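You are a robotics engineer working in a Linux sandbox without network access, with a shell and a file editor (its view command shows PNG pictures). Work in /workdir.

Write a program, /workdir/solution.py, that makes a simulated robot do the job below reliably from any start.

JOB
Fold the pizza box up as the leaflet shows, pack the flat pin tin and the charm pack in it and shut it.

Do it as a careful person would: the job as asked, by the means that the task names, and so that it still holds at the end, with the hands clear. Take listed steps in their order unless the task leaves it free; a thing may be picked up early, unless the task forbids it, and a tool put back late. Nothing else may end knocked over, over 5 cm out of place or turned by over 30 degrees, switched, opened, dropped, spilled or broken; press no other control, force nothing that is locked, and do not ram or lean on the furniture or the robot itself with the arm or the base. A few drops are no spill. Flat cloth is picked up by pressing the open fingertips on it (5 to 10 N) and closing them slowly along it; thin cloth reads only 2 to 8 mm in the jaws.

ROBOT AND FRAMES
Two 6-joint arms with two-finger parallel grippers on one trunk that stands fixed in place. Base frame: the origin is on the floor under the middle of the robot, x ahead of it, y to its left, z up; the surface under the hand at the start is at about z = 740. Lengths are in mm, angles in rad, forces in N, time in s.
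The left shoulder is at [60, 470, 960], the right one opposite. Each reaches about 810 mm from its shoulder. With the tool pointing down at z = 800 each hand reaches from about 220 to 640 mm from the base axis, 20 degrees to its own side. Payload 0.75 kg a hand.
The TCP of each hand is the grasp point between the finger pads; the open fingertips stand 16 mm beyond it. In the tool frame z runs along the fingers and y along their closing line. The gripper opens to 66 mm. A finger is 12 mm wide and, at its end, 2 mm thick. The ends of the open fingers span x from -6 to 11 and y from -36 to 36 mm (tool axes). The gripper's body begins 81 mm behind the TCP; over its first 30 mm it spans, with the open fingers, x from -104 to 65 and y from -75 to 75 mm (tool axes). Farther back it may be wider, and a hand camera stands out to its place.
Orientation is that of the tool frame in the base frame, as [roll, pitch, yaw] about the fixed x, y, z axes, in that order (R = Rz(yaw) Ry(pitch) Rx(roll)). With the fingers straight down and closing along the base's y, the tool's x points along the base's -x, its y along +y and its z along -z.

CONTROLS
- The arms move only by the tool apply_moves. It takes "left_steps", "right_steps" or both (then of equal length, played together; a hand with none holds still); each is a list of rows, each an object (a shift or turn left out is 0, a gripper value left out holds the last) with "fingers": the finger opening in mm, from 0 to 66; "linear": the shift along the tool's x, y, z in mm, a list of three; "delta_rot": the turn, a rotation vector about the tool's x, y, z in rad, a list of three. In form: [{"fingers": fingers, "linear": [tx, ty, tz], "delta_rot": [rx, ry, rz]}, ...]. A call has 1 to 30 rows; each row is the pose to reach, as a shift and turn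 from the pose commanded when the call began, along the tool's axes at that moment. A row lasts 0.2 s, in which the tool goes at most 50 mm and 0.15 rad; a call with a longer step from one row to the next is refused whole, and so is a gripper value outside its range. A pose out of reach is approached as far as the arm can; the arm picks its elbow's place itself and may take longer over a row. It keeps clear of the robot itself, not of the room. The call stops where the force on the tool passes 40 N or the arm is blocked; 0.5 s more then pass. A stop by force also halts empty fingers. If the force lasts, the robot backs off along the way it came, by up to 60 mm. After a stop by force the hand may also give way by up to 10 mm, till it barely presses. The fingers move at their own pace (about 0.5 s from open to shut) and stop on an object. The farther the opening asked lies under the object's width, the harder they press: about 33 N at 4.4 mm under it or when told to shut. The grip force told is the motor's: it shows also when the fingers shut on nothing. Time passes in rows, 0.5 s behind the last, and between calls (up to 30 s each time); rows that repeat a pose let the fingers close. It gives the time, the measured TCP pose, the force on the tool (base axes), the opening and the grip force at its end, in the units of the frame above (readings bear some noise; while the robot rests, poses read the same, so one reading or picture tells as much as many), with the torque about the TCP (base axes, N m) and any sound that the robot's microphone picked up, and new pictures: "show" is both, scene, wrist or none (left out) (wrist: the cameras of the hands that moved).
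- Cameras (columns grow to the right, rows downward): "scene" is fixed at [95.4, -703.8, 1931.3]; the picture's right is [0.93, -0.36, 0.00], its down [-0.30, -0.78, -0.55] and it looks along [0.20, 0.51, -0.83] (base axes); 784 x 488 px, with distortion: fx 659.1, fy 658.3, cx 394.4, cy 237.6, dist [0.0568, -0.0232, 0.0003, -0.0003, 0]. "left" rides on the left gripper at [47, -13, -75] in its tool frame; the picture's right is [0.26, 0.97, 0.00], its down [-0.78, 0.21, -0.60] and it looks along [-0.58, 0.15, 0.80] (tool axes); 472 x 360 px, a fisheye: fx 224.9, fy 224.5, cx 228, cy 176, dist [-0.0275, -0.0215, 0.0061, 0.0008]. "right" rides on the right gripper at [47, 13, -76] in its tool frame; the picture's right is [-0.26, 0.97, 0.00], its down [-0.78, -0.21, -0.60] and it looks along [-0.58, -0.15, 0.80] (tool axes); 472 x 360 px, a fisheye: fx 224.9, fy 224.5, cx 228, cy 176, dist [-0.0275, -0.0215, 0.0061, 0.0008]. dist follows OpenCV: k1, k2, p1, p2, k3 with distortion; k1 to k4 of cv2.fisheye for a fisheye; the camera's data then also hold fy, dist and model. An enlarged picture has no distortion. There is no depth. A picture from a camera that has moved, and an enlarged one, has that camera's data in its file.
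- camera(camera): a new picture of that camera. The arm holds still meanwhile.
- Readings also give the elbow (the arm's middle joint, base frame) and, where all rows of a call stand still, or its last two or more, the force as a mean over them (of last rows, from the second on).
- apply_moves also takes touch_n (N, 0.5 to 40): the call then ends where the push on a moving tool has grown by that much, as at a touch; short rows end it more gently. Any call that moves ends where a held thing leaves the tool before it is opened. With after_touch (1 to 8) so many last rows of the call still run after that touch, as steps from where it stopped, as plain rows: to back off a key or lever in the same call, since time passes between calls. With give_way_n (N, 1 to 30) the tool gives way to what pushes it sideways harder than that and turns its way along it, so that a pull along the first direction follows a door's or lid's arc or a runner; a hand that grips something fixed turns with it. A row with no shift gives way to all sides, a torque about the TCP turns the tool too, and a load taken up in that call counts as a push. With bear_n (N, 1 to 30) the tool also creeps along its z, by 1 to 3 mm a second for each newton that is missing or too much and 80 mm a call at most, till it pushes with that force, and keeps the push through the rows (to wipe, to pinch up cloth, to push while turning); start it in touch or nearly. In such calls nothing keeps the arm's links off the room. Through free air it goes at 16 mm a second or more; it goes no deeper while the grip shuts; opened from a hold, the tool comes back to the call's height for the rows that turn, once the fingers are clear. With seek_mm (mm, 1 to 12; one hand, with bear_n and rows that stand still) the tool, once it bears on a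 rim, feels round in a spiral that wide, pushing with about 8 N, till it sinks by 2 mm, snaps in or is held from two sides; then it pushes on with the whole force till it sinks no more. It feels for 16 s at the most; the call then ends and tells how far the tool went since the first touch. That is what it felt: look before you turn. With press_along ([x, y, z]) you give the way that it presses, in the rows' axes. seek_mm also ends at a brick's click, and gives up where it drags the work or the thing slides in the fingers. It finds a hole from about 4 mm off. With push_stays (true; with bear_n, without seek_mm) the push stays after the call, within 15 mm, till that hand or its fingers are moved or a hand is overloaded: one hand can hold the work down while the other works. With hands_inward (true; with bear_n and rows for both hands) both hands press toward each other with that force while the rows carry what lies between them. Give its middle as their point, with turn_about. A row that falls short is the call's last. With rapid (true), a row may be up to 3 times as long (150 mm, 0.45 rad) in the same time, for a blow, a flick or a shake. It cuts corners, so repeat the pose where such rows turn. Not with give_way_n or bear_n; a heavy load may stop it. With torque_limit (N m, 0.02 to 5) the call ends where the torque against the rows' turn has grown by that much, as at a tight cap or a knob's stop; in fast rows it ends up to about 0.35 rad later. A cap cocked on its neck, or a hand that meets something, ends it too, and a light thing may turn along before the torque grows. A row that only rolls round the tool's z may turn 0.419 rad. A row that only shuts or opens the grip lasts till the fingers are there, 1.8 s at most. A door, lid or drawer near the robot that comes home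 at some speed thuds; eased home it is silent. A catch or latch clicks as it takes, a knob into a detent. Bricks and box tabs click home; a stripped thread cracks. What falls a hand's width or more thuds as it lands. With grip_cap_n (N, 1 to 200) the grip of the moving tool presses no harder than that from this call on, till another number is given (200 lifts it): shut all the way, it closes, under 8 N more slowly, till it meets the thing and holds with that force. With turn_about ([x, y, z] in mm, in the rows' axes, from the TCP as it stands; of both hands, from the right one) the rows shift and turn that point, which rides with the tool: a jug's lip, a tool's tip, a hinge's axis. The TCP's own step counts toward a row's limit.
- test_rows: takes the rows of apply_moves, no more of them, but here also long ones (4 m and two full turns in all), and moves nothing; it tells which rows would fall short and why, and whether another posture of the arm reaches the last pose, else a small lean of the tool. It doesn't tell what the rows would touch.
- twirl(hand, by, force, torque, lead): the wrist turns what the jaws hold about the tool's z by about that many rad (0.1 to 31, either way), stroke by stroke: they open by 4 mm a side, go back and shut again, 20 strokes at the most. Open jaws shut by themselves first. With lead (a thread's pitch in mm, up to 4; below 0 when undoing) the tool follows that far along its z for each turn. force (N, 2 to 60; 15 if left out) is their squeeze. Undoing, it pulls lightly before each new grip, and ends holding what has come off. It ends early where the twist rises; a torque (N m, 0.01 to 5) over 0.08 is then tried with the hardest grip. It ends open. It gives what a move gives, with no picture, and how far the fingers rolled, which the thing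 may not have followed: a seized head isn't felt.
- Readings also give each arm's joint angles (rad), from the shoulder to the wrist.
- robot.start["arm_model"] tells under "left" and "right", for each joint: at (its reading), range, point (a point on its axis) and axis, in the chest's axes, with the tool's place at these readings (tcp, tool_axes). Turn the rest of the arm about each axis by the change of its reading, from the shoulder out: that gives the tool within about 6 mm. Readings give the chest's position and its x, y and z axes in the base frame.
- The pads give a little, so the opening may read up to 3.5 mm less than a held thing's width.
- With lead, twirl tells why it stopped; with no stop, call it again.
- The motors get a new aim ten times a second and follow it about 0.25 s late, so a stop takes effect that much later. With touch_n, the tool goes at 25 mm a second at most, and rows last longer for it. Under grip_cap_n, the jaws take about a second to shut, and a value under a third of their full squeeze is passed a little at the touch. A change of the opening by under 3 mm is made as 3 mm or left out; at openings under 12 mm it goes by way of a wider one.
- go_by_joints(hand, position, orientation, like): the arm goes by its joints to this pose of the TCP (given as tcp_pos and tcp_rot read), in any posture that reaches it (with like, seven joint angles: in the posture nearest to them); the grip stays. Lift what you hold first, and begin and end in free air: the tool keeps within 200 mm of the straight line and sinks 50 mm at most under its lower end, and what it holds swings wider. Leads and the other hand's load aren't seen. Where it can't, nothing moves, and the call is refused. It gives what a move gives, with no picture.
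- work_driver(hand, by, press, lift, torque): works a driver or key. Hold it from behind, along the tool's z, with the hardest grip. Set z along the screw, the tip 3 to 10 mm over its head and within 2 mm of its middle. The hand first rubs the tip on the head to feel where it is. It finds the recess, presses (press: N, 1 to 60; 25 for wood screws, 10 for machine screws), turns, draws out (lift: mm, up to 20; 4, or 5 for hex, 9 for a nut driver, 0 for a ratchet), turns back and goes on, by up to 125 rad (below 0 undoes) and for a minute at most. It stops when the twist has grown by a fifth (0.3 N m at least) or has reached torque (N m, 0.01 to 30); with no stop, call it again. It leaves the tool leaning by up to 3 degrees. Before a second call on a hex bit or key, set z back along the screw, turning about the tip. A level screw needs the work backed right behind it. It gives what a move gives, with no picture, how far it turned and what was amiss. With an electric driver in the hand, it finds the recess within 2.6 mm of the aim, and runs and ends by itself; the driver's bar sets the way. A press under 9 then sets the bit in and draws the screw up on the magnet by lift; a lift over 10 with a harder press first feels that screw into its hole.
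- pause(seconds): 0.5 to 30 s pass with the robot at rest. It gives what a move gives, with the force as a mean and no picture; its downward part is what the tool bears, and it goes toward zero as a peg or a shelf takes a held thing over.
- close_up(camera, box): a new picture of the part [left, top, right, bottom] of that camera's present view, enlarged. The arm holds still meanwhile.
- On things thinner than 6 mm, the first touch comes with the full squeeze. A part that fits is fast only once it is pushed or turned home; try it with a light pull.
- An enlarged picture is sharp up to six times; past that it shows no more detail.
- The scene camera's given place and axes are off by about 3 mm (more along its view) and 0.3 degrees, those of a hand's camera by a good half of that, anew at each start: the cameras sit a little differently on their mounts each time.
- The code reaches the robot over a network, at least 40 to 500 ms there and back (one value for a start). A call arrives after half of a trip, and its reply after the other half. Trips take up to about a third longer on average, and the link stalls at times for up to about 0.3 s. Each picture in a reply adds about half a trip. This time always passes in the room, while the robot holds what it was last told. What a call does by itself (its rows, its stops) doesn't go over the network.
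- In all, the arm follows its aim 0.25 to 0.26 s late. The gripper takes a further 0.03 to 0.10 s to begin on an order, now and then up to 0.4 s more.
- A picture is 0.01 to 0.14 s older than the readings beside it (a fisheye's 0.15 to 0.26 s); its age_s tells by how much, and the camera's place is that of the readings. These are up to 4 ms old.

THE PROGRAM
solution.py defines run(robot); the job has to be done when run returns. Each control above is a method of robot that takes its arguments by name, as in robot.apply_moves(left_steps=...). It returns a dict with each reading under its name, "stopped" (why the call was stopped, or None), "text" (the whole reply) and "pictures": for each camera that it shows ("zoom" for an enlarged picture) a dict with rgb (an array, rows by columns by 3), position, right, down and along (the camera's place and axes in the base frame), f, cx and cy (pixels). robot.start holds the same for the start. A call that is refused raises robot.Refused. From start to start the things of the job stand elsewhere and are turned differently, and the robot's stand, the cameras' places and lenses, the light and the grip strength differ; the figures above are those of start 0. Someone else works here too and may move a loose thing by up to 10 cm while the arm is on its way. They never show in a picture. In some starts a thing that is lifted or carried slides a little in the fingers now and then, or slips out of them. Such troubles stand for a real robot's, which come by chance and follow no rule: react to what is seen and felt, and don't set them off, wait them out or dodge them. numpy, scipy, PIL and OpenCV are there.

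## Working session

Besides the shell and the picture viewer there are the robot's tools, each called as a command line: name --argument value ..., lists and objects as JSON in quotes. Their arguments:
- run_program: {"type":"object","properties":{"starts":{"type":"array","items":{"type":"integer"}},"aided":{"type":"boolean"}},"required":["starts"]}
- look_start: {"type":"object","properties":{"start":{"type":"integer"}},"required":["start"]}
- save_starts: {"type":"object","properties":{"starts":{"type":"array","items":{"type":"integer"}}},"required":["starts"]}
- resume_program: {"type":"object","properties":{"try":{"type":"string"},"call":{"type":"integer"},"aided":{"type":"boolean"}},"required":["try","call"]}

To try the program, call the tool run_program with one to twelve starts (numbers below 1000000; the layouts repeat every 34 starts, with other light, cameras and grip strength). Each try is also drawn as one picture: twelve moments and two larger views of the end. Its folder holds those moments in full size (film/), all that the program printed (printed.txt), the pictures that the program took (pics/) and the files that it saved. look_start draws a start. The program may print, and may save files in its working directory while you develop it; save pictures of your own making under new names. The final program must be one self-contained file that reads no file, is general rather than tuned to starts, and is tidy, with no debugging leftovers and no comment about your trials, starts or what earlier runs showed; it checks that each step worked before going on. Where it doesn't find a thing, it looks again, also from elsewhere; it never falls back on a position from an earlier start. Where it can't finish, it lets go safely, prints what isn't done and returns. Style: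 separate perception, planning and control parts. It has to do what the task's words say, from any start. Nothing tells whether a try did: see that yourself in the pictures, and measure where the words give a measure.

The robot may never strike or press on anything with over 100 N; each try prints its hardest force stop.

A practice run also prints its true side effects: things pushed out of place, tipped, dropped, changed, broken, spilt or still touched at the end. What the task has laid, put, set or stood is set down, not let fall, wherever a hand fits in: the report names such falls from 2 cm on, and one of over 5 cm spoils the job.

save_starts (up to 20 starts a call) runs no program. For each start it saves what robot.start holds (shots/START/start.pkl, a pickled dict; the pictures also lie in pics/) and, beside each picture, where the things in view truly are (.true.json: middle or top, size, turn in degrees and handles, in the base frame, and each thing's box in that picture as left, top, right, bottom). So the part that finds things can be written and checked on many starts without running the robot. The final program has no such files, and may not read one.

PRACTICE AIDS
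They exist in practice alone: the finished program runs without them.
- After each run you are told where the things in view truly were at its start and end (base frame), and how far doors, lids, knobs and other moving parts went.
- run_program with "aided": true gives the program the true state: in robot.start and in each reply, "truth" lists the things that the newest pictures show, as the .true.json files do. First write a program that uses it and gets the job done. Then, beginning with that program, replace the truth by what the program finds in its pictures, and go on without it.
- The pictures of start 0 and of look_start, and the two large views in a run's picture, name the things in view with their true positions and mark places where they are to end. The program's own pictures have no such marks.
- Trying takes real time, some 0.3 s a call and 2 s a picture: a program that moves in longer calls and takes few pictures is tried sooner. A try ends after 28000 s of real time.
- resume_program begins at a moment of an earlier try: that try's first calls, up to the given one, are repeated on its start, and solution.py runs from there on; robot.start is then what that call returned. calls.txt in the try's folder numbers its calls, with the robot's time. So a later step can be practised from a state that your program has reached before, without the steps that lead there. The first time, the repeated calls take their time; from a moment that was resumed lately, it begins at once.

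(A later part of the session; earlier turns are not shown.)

View /workdir/m0.png

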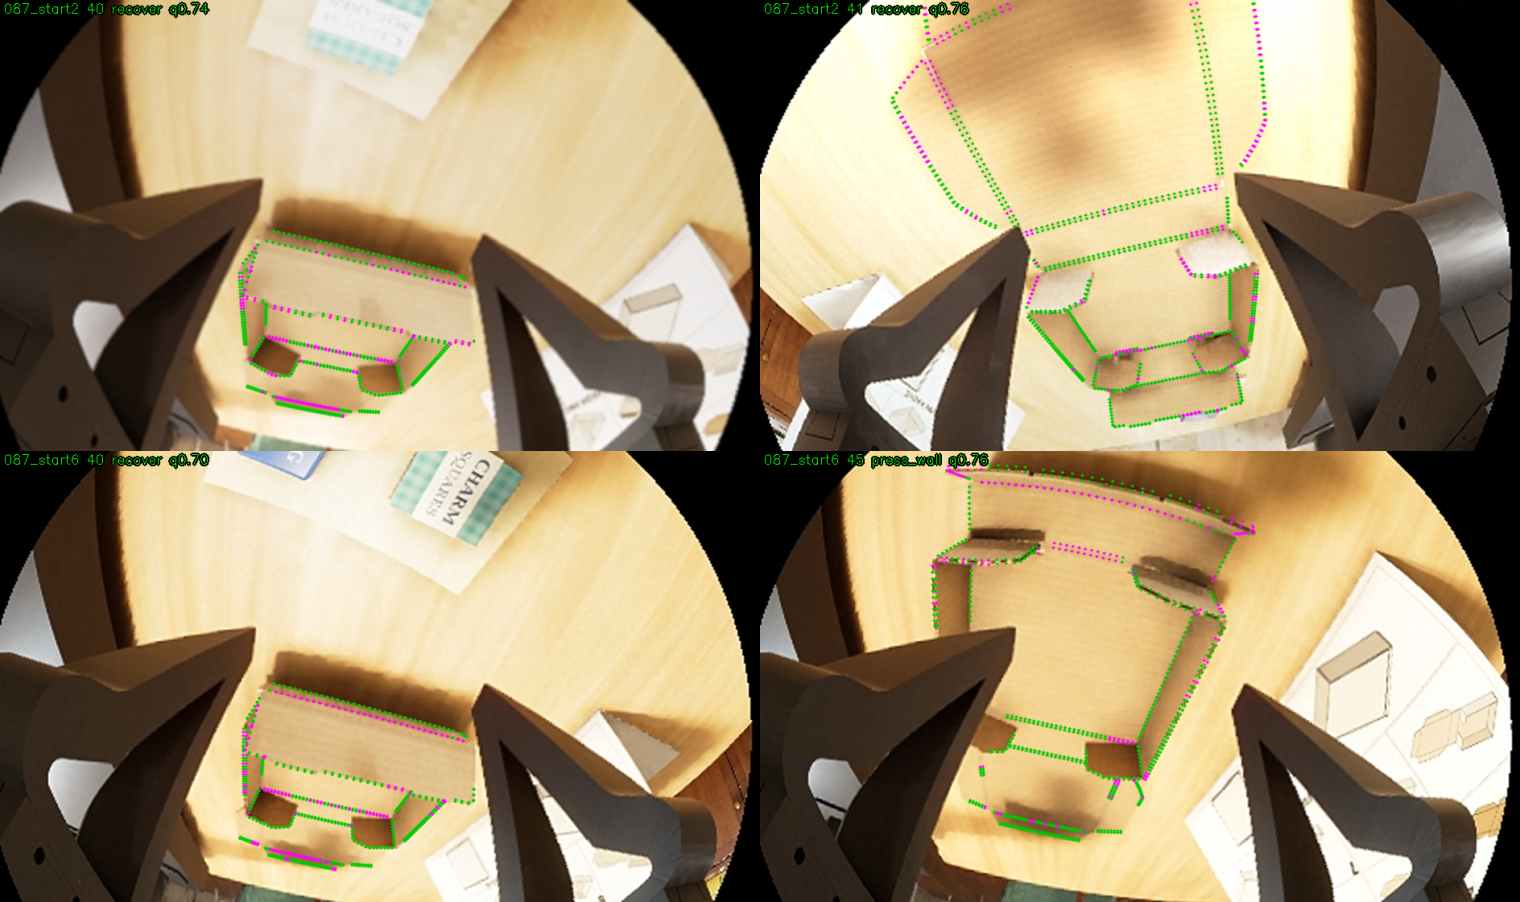

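```bash
cd /workdir && wc -l src/*.py dev/*.py && cat src/d_plan.py
```

```text
   182 src/a_geom.py
   477 src/b_see.py
   199 src/c_ctl.py
   697 src/d_plan.py
    46 dev/aid.py
    30 dev/bench.py
    58 dev/dbg.py
    33 dev/dry.py
    17 dev/e1.py
    19 dev/e10.py
    17 dev/e11.py
     8 dev/e12.py
     4 dev/e13.py
     8 dev/e14.py
     6 dev/e15.py
     5 dev/e16.py
    15 dev/e17.py
    22 dev/e18.py
     6 dev/e19.py
    20 dev/e2.py
     4 dev/e20.py
    24 dev/e21.py
     9 dev/e22.py
     5 dev/e23.py
     9 dev/e24.py
    22 dev/e25.py
    33 dev/e26.py
    25 dev/e27.py
    19 dev/e28.py
    21 dev/e3.py
    19 dev/e4.py
    21 dev/e5.py
    28 dev/e6.py
    22 dev/e7.py
    26 dev/e8.py
    21 dev/e9.py
     6 dev/ed.py
    32 dev/ev.py
    60 dev/f1.py
    20 dev/f2.py
    51 dev/f3.py
    43 dev/f4.py
    36 dev/f5.py
    45 dev/f6.py
    37 dev/f7.py
    30 dev/f8.py
    34 dev/fit1.py
    19 dev/fit2.py
    26 dev/g1.py
    25 dev/kin.py
    16 dev/lay.py
    62 dev/lib0.py
    93 dev/lib1.py
    19 dev/ov.py
    17 dev/plot.py
    15 dev/pv.py
    98 dev/see0.py
     1 dev/state.py
    15 dev/t1.py
    16 dev/t10.py
    11 dev/t11.py
    18 dev/t2.py
    28 dev/t3.py
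    20 dev/t4.py
    35 dev/t5.py
    16 dev/t6.py
    49 dev/t7.py
    15 dev/t8.py
     7 dev/t9.py
     7 dev/tt.py
    10 dev/tv.py
    21 dev/x1.py
    25 dev/x2.py
    34 dev/x20.py
    26 dev/x21.py
    14 dev/x22.py
    22 dev/x3.py
    10 dev/x4.py
  3361 total


# ======================================================================== planning

class Unfinished(Exception):
    """A step of the job could not be done."""


class Stance:
    """A way to hold a hand. The jaws close along `outward`, and the hand leans (degrees) `toward` its camera's side.

    edge: the place on the finger's end that does the work, along the tool's x.
    """

    def __init__(self, outward, toward, lean, edge=10.):
        self.outward, self.toward, self.lean, self.edge = outward, toward, rad(lean), edge

    def step(self, at, tilt=0., opening=66., finger=1, **more):
        """Puts the end of the outer pad (1), the inner one (-1) or their middle (0) at a place; tilts the top outward."""
        c, s = np.cos(rad(tilt)), np.sin(rad(tilt))
        R = frame(-(self.outward * s + Z * c) * np.cos(self.lean) - self.toward * np.sin(self.lean), self.outward * c - Z * s)
        flip = np.sign(R[:, 0] @ self.toward)
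        point = vec(self.edge, finger * flip * opening / 2, FINGER_END)
        return Step(np.asarray(at, float), R * (flip, flip, 1), point=point, **{'fingers': opening, **more})


class Crease:
    """A crease that lies on the table, at one place along it, and the width of the card beyond it (or inward of it)."""
    WIDTHS = {'side': 49.5, 'wing': 40.7, 'front wall': 103.6, 'lid': 223.2}

    def __init__(self, name, along, inward=False):
        self.name, self.out, self.width = name, BOX.out[name], self.WIDTHS[name.rstrip('+-')]
        self.origin = BOX.pivot[name] + np.abs(np.cross(self.out, Z)) * along
        if inward:
            self.out, self.width = -self.out, self.width + 2 * self.origin @ self.out

    def radial(self, fold):
        return self.out * np.cos(rad(fold)) + Z * np.sin(rad(fold))

    def normal(self, fold):
        return self.radial(fold + 90)

    def at(self, fold, inset=0., height=0.):
        """A point of the folded card, inset from its edge and above its outer face."""
        return self.origin + (self.width - inset) * self.radial(fold) + (height - BOX.THICK / 2) * self.normal(fold)


def sided(name, s):
    return name + ('+' if s > 0 else '-')


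def rest_after(fold):
    """The angle to which a crease springs back from a fold."""
    return max(.6 * (fold - 12), min(fold, 10))


def first_in_reach(arm, plans):
    """The first of these plans, each some lists of steps, that the arm reaches."""
    for plan in plans:
        if arm.reaches(sum(plan, [])):
            return plan
    raise Stopped('no posture reaches the place')


class Moves:
    """The single manoeuvres. Most come to a place above their work, look there, work, withdraw and look again."""
    NO_PUSH = np.zeros(3)
    BEFORE, BEHIND = Stance(Y, -X, 3, 7), Stance(-Y, -X, 3, 7)
    LOOKOUTS = [(430, 290), (330, 220), (490, 200), (520, 400), (330, 430), (400, 120), (300, 60)]

    def __init__(self, robot):
        self.world = World()
        self.rig = Rig(robot, self.world)
        self.left, self.right = self.rig.arms
        self.move, self.things = self.rig.move, {}

    def picture(self, arm):
        view = self.rig.picture(arm.name)
        self.world.hide_fingers(arm.name, view, arm.opening)
        return view

    def look(self, arm, **doubts):
        """Follows the box with a hand's camera, and gives the fit."""
        self.world.loosen_box(1, .4)
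        self.world.loosen_folds(.7)
        return self.world.follow_box(arm.name, arm.q, self.picture(arm), **doubts)

    def stand_back(self, arm, x=0., back=25., height=135.):
        """Takes a hand to where its camera has a wide view of the work."""
        y = np.clip(arm.aim()[0][1] + back * arm.toward[1], -330, 270)
        self.rig.go(arm, Stance(X, arm.toward, 12).step((x, y, height), finger=0))

    def review(self, arm, expected, spread=4.):
        """Looks at what a manoeuvre has done, and again from elsewhere if the first of the expected folds is not confirmed."""
        world, holder, made, looks = self.world, self.other(arm), list(expected)[:1], []
        world.loosen_box(*((2, 2, holder.aim()[0]) if holder.push.any() else (3, 1.2)))
        world.loosen_folds(1.3)
        before = world.state()
        for place in (None, (-45, 30, 150), (35, 30, 175)):
            if place:
                world.restore(before)
                self.stand_back(arm, *place)
            fit = self.look(arm, expected=expected, spread=spread, doubted=made)
            if fit.confirms(*made) and (fit.as_expected or place):
                return
            looks.append((fit.share() + fit.share(*made), fit.share(), world.state()))
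        _, share, state = max(looks, key=lambda look: look[0])
        world.restore(state)
        if share < Fit.GOOD - .05:
            raise Stopped('the box does not look as it should')

    def seek_box(self, arm=None):
        """Seeks the box all over the table, with the scene camera or with that of a hand."""
        view = self.picture(arm) if arm else self.rig.picture('scene')
        pose = self.world.camera(arm.name, arm.q) if arm else (view.position, view.axes)
        place = find_box(view, pose, self.world.folds(), self.world.box()[0])
        if place is not None:
            self.world.set_box(place, (15, 3) if arm else (7, 1.5))
        return place is not None

    def look_out(self, arm, x, y):
        """Takes a hand high over a place of the base frame."""
        self.rig.go(arm, Stance(X, arm.toward, 0).step(self.world.into_box(vec(x, y, TABLE + 200), np.eye(3))[0], finger=0))

    def find(self, *things, from_here=True):
        """Looks for things from where the left hand is, and then from one lookout after the other."""
        for place in [None] * from_here + self.LOOKOUTS:
            if place:
                self.look_out(self.left, *place)
            seen = find_things(self.picture(self.left), self.world.camera('left', self.left.q))
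            self.things.update(seen)
            things = [thing for thing in things if thing not in seen]
            if not things:
                return
        raise Unfinished(f'find the {things[0].name}')

    def fold(self, name):
        return self.world.folds()[name]

    def other(self, arm):
        return self.right if arm is self.left else self.left

    def approach(self, arm, step):
        other = self.other(arm)
        if not other.push.any() and norm(other.aim()[0] - step.at) < 220:
            self.park(other)
        self.rig.go(arm, step)
        if 0 < self.look(arm).share() < Fit.CHANCE and not other.push.any():
            raise Stopped('the box is not where it was')

    def feel(self, arm, height):
        self.world.feel(arm.name, arm.q, arm.point, TABLE + height)

    def park(self, arm):
        step = Stance(X, arm.toward, 15).step((-20, 270 * arm.toward[1], 150), finger=0)
        if norm(arm.aim()[0] - step.at) > 30:
            self.rig.go(arm, step)
        if arm.lost:
            self.rig.sync(arm)

    def hold(self, arm, x, y, lean=35., force=26., opening=66.):
        """Holds the card down with both fingertips."""
        def plan(more):
            step = Stance(X, arm.toward, lean + more).step((x, y, BOX.THICK), 0, opening, 0, pace=4)
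            return [step.moved(75 * Z)], [step.moved(10 * Z, 20), step, Step(push=-force * Z)]
        if arm.push.any() and norm(arm.aim()[0][:2] - (x, y)) < 10:
            return
        above, down = first_in_reach(arm, map(plan, (0, 5, 10, 15)))
        self.approach(arm, *above)
        self.move(arm, *down)
        self.feel(arm, BOX.THICK)

    def release(self, arm, expected):
        """Lifts the hand that has held the card, and looks with it."""
        self.move(arm, Step(push=self.NO_PUSH), Step(arm.aim()[0] + 25 * Z, pace=5), Step(arm.aim()[0] + 90 * Z, pace=25))
        self.review(arm, expected, 1.5)

    def drag(self, x, y):
        """Slides the box by its base or its flat lid, so that its middle comes to this place of the base frame."""
        arm = self.right
        [[step]] = first_in_reach(arm, ([[Stance(X, -Y, 0, 5).step((0, at, BOX.THICK), finger=0, pace=4)]] for at in (-62, -200)))
        self.park(self.left)
        self.approach(arm, step.moved(75 * Z))
        at, R = self.world.into_box(vec(x, y, TABLE) + step.at, step.R)
        self.move(arm, step.moved(10 * Z, 20), step, Step(push=-15 * Z))
        self.feel(arm, BOX.THICK)
        self.move(arm, Step(push=-15 * Z + 6 * unit(at - step.at)), Step(at, R, pace=10, wait=1), Step(push=self.NO_PUSH),
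                  Step(at + 15 * Z, pace=8), Step(at + 110 * Z))
        self.world.set_box(vec(x, y, 0), (7, 1.5))
        self.review(arm, {})

    def lift_edge(self, arm, crease, toward, top, grip):
        """Presses a pad against the edge of card that lies flat, and lifts it by friction. The other hand holds."""
        holder, rest = self.other(arm), rest_after(top) - crease.width / 20
        held = holder.push

        def plan(lean):
            def step(fold, inset, force=0., **more):
                push = force * (250 / crease.width * crease.normal(fold) - grip * crease.radial(fold))
                return Stance(crease.out, toward, lean).step(crease.at(fold, inset, .3), max(7 - .8 * fold, -6), 50,
                                                             **{'push': push, 'pace': 8, **more})
            down = [step(0, -4).moved(70 * Z), step(0, -4).moved(10 * Z, 15), step(0, -4, pace=4), Step(push=-3 * Z)]
            bite = [step(0, 0, push=-3 * Z - 6 * crease.out), step(0, 1, push=-3 * Z - grip * crease.out, wait=2)]
            up = [step(a, 1, 1) for a in top * np.linspace(0, 1, 24) ** 2]
            back = [step(a, 1, .6, pace=15) for a in np.linspace(top, rest, 8)] + [step(rest, -10), step(rest, -25).moved(60 * Z, 15)]
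            return down, bite, up, back
        self.approach(arm, first_in_reach(arm, map(plan, range(8, 50, 8)))[0][0])
        down, bite, up, back = first_in_reach(arm, map(plan, range(8, 50, 8)))
        self.move(arm, *down[1:], grip_cap_n=200)
        self.feel(arm, .3)
        self.rig.play({arm: bite, holder: [Step(push=held + .45 * grip * crease.out)]})
        self.move(arm, *up)
        kept = arm.miss() @ crease.radial(top) > -4
        self.rig.play({arm: back, holder: [Step(push=held)]})
        return kept

    def tip_base(self, wall, lean, crease, top=48.):
        """Takes a standing wall by its faces and tips the base up about the crease of a panel that is held down."""
        arm = self.right

        def step(fold, **more):
            upright = Stance(wall.out, -Y, lean, 5).step(wall.at(self.fold(wall.name), 24, 1.5), 5, finger=0)
            R = turn(np.cross(Z, BOX.out[crease]) * rad(fold))
            return Step(BOX.pivot[crease] + R @ (upright.at - BOX.pivot[crease]), R @ upright.R, point=upright.point, **more)
        self.approach(arm, step(0, fingers=36).moved(80 * Z))
        self.move(arm, step(0).moved(35 * Z, 15), step(0, pace=8), Step(fingers=0, wait=4), grip_cap_n=200)
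        if not 1.2 < arm.opening < 6:
            raise Stopped('the jaws missed the card')
        self.move(arm, *[step(a, pace=14) for a in np.r_[np.linspace(0, top, 13), top, np.linspace(top, 3, 12)]])
        self.move(arm, Step(fingers=36, wait=3), step(3).moved(70 * Z, 15))

    def sweep(self, arm, crease, target, most=28.):
        """Pushes a panel that stands off the table over to an angle, with a pad on its outer face."""
        def plan(tilt0, lean):
            start, stance = self.fold(crease.name), Stance(crease.out, arm.toward if crease.out[0] else -X, lean)
            below = min(12, crease.at(start)[2] - 1.5 - max(0, 3 - tilt0))

            def step(fold, off=0., force=1., **more):
                tilt = np.interp(fold, (45, 90), (tilt0, 0))
                if fold < 90 - tilt:
                    at = crease.at(fold) - np.interp(fold, (start + 20, start + 50), (below, 12)) * crease.radial(90 - tilt)
                else:
                    at = crease.at(fold, np.interp(fold, (100, 135), (12, 7)))
                push = crease.normal(max(fold, 72)) * force * np.interp(fold, (20, 60, 90, 135, 165), (8, 6, 7, 11, 16))
                return stance.step(at + off, tilt, push=push, **more)
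            come = [step(start, 12 * crease.out + 70 * Z, 0), step(start, 9 * crease.out + 6 * Z, 0, pace=15),
                    step(start, 5 * crease.out, 0, pace=5)]
            over = [step(a, pace=7) for a in np.linspace(start, target, int(abs(target - start) / 7) + 2)] + [Step(wait=1)]
            back = [step(a, force=0, pace=10) for a in np.linspace(target, 78, int((target - 78) / 10) + 2)]
            return come, over, back + [back[-1].moved(8 * crease.out + 65 * Z, 20)]

        def best():
            return first_in_reach(arm, (plan(*p) for p in ((13, 15), (13, 20), (10, 25), (5, 30), (0, 30), (0, 38), (0, 45), (0, 52))))
        self.approach(arm, best()[0][0])
        come, over, back = best()
        self.move(arm, *come, *over)
        self.rig.insist(arm, most)
        self.move(arm, *back)
        self.stand_back(arm)
        splayed = {ear: -8 for ear, side in BOX.parent.items() if side == crease.name and self.fold(ear) < 10}
        self.review(arm, {crease.name: max(rest_after(target), min(target - 5, 84)), **splayed})

    def turn_ear(self, arm, s, end, target=167.):
        """Turns an ear of a raised side in, well past its place, with a finger that stands upright behind it."""
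        side, ear = sided('side', s), sided('front ear' if end > 0 else 'back ear', s)

        def plan(lean, tilt0):
            start, stance = self.fold(ear), Stance(s * X, end * Y, lean, 0)
< truncated lines 349-486 >
...moved(12 * Y, 15), stop)
        self.approach(right, self.under_lid(self.fold('back wall'), self.fold('lid'), 150, 110))
        wall, lid = self.fold('back wall'), self.fold('lid')
        self.move(right, self.under_lid(wall, lid, 55, 40, pace=15), self.under_lid(wall, lid, 35, 10), self.under_lid(wall, lid, 32, pace=4))
        rise = []
        for a, b in np.linspace((wall, lid), (90, 42), 14):
            upper, tilt = self.on_lid(a, b, 32, 1.5), rad(np.interp(a, (30, 90), (66, 57)))
            lower = upper - np.interp(a, (45, 85), (.01, 42)) * vec(0, np.cos(tilt), np.sin(tilt))
            rise.append(self.straddle(upper, lower, np.interp(a, (30, 90), (2, 6)), pace=5))
        self.rig.play({right: rise, left: [Step(wait=8), Step(push=-2 * Y, wait=3), Step(push=-5 * Y)]})
        spread = [self.straddle(self.on_lid(90, b, reach), vec(0, -98, 42), 7, 2) for b, reach in np.linspace((44, 35), (50, 56), 4)]
        self.move(right, *spread, *[self.pitch_lid(gape, 7, 3) for gape in (35, 30, 25)])
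        self.rig.play({left: [Step(push=self.NO_PUSH), stop.moved(vec(0, 50, 7), 15), stop.moved(vec(0, 60, 125), 20)],
                       right: [self.pitch_lid(20, 1, 3)]})
        self.review(left, {'back wall': 90, 'lid': 69}, 1.5)

    def tuck_flap(self):
        """Bends the flap in, brings it down behind the front wall and presses the lid home."""
        left, right = self.left, self.right
        gape, flap = 180 - self.fold('back wall') - self.fold('lid'), self.fold('flap')
        self.move(left, self.on_flap(gape, flap, 35, 40, pace=15), self.on_flap(gape, flap, 35, 10, pace=10), self.on_flap(gape, flap, 35))
        for fold, tilt, force in np.linspace((flap, 35, 2), (102, 50, 6), 6)[1:]:
            self.rig.play({left: [self.on_flap(gape, fold, tilt, inward=force)], right: [self.pitch_lid(20, force, 2)]})
        self.move(left, *[self.on_flap(a, 102, 45, inward=6) for a in np.linspace(gape, 14, 4)])
        for a in (12, 9.5):
            self.rig.play({left: [self.on_flap(a, 102, 42, inward=6, down=2)], right: [self.pitch_lid(a, 6, 4)]})
        at = left.aim()[0]
        self.rig.play({left: [Step(at + vec(0, 8, 1), push=self.NO_PUSH, pace=2), Step(at + vec(0, 15, 6), pace=5)],
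                       right: [self.pitch_lid(8, 2, 5)]})
        press = self.BEFORE.step((0, 70, 52), 8, 0, push=-4 * Z, pace=3, wait=2)
        self.move(left, self.BEFORE.step((0, 110, 125), 40, 0, pace=15), press.moved(55 * Z, 15), press.moved(30 * Z, 8), press)
        self.rig.insist(left, 12)
        at = right.aim()[0]
        self.move(right, Step(push=self.NO_PUSH), Step(at + vec(0, -8, 20), pace=5), Step(at + vec(0, -60, 120), pace=15))
        self.move(left, Step(push=self.NO_PUSH), press.moved(10 * Z, 3), press.moved(vec(0, 60, 90)))
        self.review(left, {'back wall': 89, 'lid': 91, 'flap': 87})

    def pack(self, thing, x):
        """Takes a thing by its long sides and sets it down in the box."""
        arm, width = self.left, thing.width

        def plan(top, toward, lean):
            take = Stance(np.cross(toward, Z), toward, lean, 5).step((*top[:2], 11), finger=0, pace=5)
            leave = Stance(X, Y, lean, 5).step((x, 0, BOX.THICK + 3), opening=0, finger=0, pace=4)
            return ([take.moved(75 * Z), take.moved(22 * Z, 15), take, take.moved(-9 * Z, 3)],
                    [leave.moved(63 * Z, 25), leave.moved(10 * Z, 12), leave])

        def best():
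            top, axes = self.world.into_box(*self.things[thing])
            home = self.world.into_box(arm.chain.shoulder, axes)[0] - top
            ways = sorted((axes @ rot_z(k * np.pi / 2) @ X for k in thing.quarters), key=lambda way: -way @ home)
            return first_in_reach(arm, (plan(top, way, lean) for lean in (25, 20, 30, 15, 10, 35, 0, 42) for way in ways[:3]))
        for tries in range(4):
            if not tries or norm(arm.aim()[0] - best()[0][0].at) > 15:
                self.rig.go(arm, best()[0][0])
                self.find(thing)
        come, carry = best()
        # It feels for what the thing lies on: the board, or the table.
        self.move(arm, *come, Step(push=-2 * Z, wait=1))
        at = vec(*come[-1].at[:2], 12 if arm.pose()[0][2] > 4.5 else 4)
        if arm.pose()[0][2] > 14:
            raise Stopped(f'a finger came down on the {thing.name}')
        self.move(arm, Step(at, push=self.NO_PUSH, pace=5, wait=1), Step(fingers=0, wait=5), grip_cap_n=15)
        if abs(arm.opening - width) > 6:
            raise Stopped(f'the jaws missed the {thing.name}')
        self.move(arm, Step(at + 20 * Z, pace=10), Step(at + 55 * Z, pace=20), *carry, carrying=True)
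        at = carry[-1].at
        self.move(arm, Step(fingers=min(66, width + 8), wait=3), Step(at + 20 * Z, pace=8), Step(at + 70 * Z),
                  Step(vec(0, 45, 125), fingers=66))
        self.review(arm, {})
        self.find(thing)


class Job(Moves):
    """The steps of the job in the leaflet's order. Each is checked, and tried again where it has not worked."""
    FOLDING_PLACE, CRAMPED_PLACE, PACKING_PLACE = vec(405, -105), vec(400, -116), vec(405, -45)

    def __init__(self, robot):
        super().__init__(robot)
        self.place = self.FOLDING_PLACE

    def attempt(self, what, done, action, tries=4):
        """Repeats an action till something is done, and tells whether it is."""
        for _ in range(tries):
            if done():
                break
            try:
                self.bring_box()
                action()
            except Stopped as stop:
                print(f'Trying again to {what}: {stop}')
                self.recover()
        return done()

    def achieve(self, what, done, action):
        if not self.attempt(what, done, action):
            raise Unfinished(what)

    def let_go(self):
        for arm in (self.rig.last, self.other(self.rig.last)):
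            for _ in range(3):
                try:
                    self.move(arm, Step(push=self.NO_PUSH, fingers=min(66, arm.opening + 8), wait=2))
                    self.park(arm)
                    break
                except Stopped as stop:
                    print(f'Trying again to get the {arm.name} hand clear: {stop}')

    def recover(self):
        """Gets the hands clear and takes stock of the box."""
        self.let_go()
        self.world.loosen_box(5, 2)
        self.world.loosen_folds(3)
        for arm in (None, self.right, self.left, None):
            if any([self.look(hand, doubted=BOX.parent).confirms() for hand in self.rig.arms]):
                return
            self.seek_box(arm)
        raise Unfinished('find the box')

    def calibrate(self):
        """Finds the blank, and learns from its pictures how each hand truly stands."""
        self.world.set_box(vec(*self.place, 0), (100, 30))
        for arm in self.rig.arms:
            self.world.see_fingers(arm.name, View(self.rig.robot.start['pictures'][arm.name]), arm.opening)
            self.rig.sync(arm)
        if not (self.seek_box() or self.seek_box(self.right)):
            self.look_out(self.right, 420, -420)
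            if not (self.seek_box() or self.seek_box(self.right) or self.seek_box(self.left)):
                raise Unfinished('find the blank')
        for arm in self.rig.arms:
            self.park(self.other(arm))
            s, away, seen = arm.toward[1], unit((self.world.box()[0] - arm.chain.shoulder) * (1, 1, 0)), 0
            for x, y, z, lean, roll in ((-60, 90, 130, 15, 0), (-40, 140, 70, 30, .8), (-20, 70, 60, 25, -.8),
                                        (0, 120, 160, 10, .4), (-70, 40, 90, 20, -.4), (20, 60, 100, 20, 1.2)):
                step = Stance(np.cross(Z, away), -away, lean, 5).step((x, s * y, z), finger=0)
                self.move(arm, Step(step.at, step.R @ rot_z(s * roll), point=step.point))
                arm.learn()
                seen += self.world.follow_box(arm.name, arm.q, self.picture(arm)).confirms()
                if seen == 3:
                    break
            else:
                raise Unfinished('find the blank')

    def survey(self):
        self.find(*THINGS, from_here=False)

    def bring_box(self):
        """Slides the box to the working place, where both hands reach all of it."""
        for _ in range(3):
            o, B = self.world.box()
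            if norm((o[:2] - self.place) / (14, 9)) > 1 or abs(B[1, 0]) > rad(5):
                self.drag(*self.place)

    def room_at(self, x, y):
        """How far the things to pack are from this place of the base frame."""
        return min(norm(top[:2] - (x, y)) for top, _ in self.things.values())

    def fold_sides(self):
        """A side wall is too narrow to be lifted by its edge: it is held down, and the rest is lifted about its crease."""
        def crease_far():
            self.hold(self.right, 116, -10, 25, opening=24)
            self.lift_edge(self.left, Crease('side+', 20, inward=True), Y, 48, 14)
            self.release(self.right, {'side+': 10})

        def crease_near():
            self.hold(self.left, -116, 10, 25, opening=24)
            self.tip_base(Crease('side+', -30), 22, 'side-')
            self.release(self.left, {'side-': 11})

        def turn_up(name, crease):
            self.achieve('crease the side walls', lambda: self.fold(name) > 5, crease)
            self.bring_box()
            self.steady_front()
            self.sweep(self.right, Crease(name, -30), 152)
            if self.fold(name) < 15:
                self.world.set_folds({name: 0}, 1)
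        room = min(self.room_at(*self.FOLDING_PLACE + (x, 203)) for x in (-80, -40, 0, 40, 80))
        self.place = self.FOLDING_PLACE if room > 80 else self.CRAMPED_PLACE
        for name, crease in (('side+', crease_far), ('side-', crease_near)):
            self.achieve('fold the side walls up', lambda: self.fold(name) > 70, lambda: turn_up(name, crease))

    def fold_ears(self):
        def turn_in(s, end):
            if end < 0:
                self.steady_front()
            else:
                self.steady_back()
            self.turn_ear(self.left if end > 0 else self.right, s, end)
        for end, name in ((-1, 'back ear'), (1, 'front ear')):
            for s in (1, -1):
                self.achieve('turn the ears in', lambda: self.fold(sided(name, s)) > 77, lambda: turn_in(s, end))

    def steady_back(self):
        if not self.right.push.any():
            self.park(self.left)
        self.hold(self.right, 0, -66, 30, 26, 20)

    def steady_front(self):
        self.hold(self.left, 0, 105, 35, 26, 20)

    def fold_front(self):
        def set_side(name):
            self.steady_back()
            self.sweep(self.left, Crease(name, 60), 91, 0)

        def lifted():
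            return 2 * self.fold('front wall') + self.fold('wall top') + self.fold('inner wall') > 12

        def lift():
            self.release(self.right, {})
            self.hold(self.left, 35, 134, 40, opening=40)
            self.tip_base(Crease('side-', -55), 32, 'front wall')
            self.release(self.left, {'front wall': 11})

        def roll():
            self.achieve('crease the front wall', lifted, lift)
            for name in ('side-', 'side+'):
                self.attempt('stand the side walls upright', lambda: self.fold(name) > 79, lambda: set_side(name), 2)
            self.steady_back()
            self.rig.clicks = 0
            self.roll_over(max((-10, -65, 45), key=lambda x: min(self.room_at(*self.place + (x, 225)), 90)))
            self.latch()

        def latched():
            return self.fold('front wall') > 80 and self.fold('wall top') > 66
        places = iter((0, -45, 45) * 2)
        self.attempt('fold the front wall and latch it', lambda: latched() and self.rig.clicks >= 2,
                     lambda: self.press_wall(next(places)) if latched() else roll(), 6)
        if not latched():
            raise Unfinished('fold the front wall and latch it')
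        self.world.fasten(dict.fromkeys(('front wall', 'wall top', 'inner wall', 'side-', 'side+', 'front ear-', 'front ear+'), 89.7))

    def fold_lid_rim(self):
        def lift():
            self.hold(self.left, 0, 15, 20, 26, 50)
            kept = self.lift_edge(self.right, Crease('lid', 0), -X, 70, 11)
            self.stand_back(self.right, height=150)
            self.review(self.right, {'lid': 21 * kept})

        def turn_up(name, *grasp):
            self.achieve('lift the lid', lambda: self.fold('lid') + self.fold('back wall') > 13, lift)
            self.hold(self.left, 0, 15, 20, 26, 50)
            self.twist(name, *grasp)

        def set_wing(name):
            self.hold(self.left, 0, 15, 20, 26, 50)
            self.sweep(self.right, Crease(name, -250), 172)
        self.place = self.PACKING_PLACE
        for s in (-1, 1):
            name, grasp = sided('wing', s), (vec(s * 112, -284, 1.5), unit(vec(-s * .176, 1, 0)), -s * Z, False)
            self.achieve('fold the wings up', lambda: self.fold(name) > 40, lambda: turn_up(name, *grasp))
        self.achieve('fold the flap up', lambda: self.fold('flap') > 40,
                     lambda: turn_up('flap', vec(0, -342, 1.5), unit(vec(.14, 1, 0)), Z, True))
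        for name in ('wing+', 'wing-'):
            self.attempt('fold the wings up', lambda: self.fold(name) > 88, lambda: set_wing(name), 3)
            self.achieve('fold the wings up', lambda: self.fold(name) > 80, lambda: set_wing(name))

    def fold_back(self):
        def stand_up():
            self.hold(self.left, 0, 42, 33, 22, 44)
            self.raise_lid()
        self.achieve('raise the back wall', lambda: self.fold('back wall') > 15, stand_up)

    def packed(self, thing):
        return np.abs(self.world.into_box(*self.things[thing])[0][:2]).max() < 52

    def pack_things(self):
        for thing, x in zip(THINGS, (-38, 33)):
            self.achieve(f'pack the {thing.name}', lambda: self.packed(thing), lambda: self.pack(thing, x))

    def shut(self):
        def close():
            self.lower_lid()
            self.tuck_flap()
        self.achieve('shut the lid', lambda: self.fold('back wall') > 83 and self.fold('back wall') + self.fold('lid') > 174, close)


def run(robot):
    job = Job(robot)
    steps = [('find the blank', job.calibrate), ('find the things', job.survey), ('fold the side walls up', job.fold_sides),
             ('turn the ears in', job.fold_ears), ('fold the front wall and latch it', job.fold_front),
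             ('fold the wings and the flap up', job.fold_lid_rim), ('raise the back wall', job.fold_back),
             ('pack the things', job.pack_things), ('shut the lid', job.shut)]
    try:
        while steps:
            steps[0][1]()
            steps.pop(0)
        print('The box is folded, packed and shut.')
    except (Unfinished, Stopped) as failure:
        print(f'Gave up at: {failure}. Not done: {", ".join(what for what, _ in steps)}.')
    finally:
        job.let_go()
```

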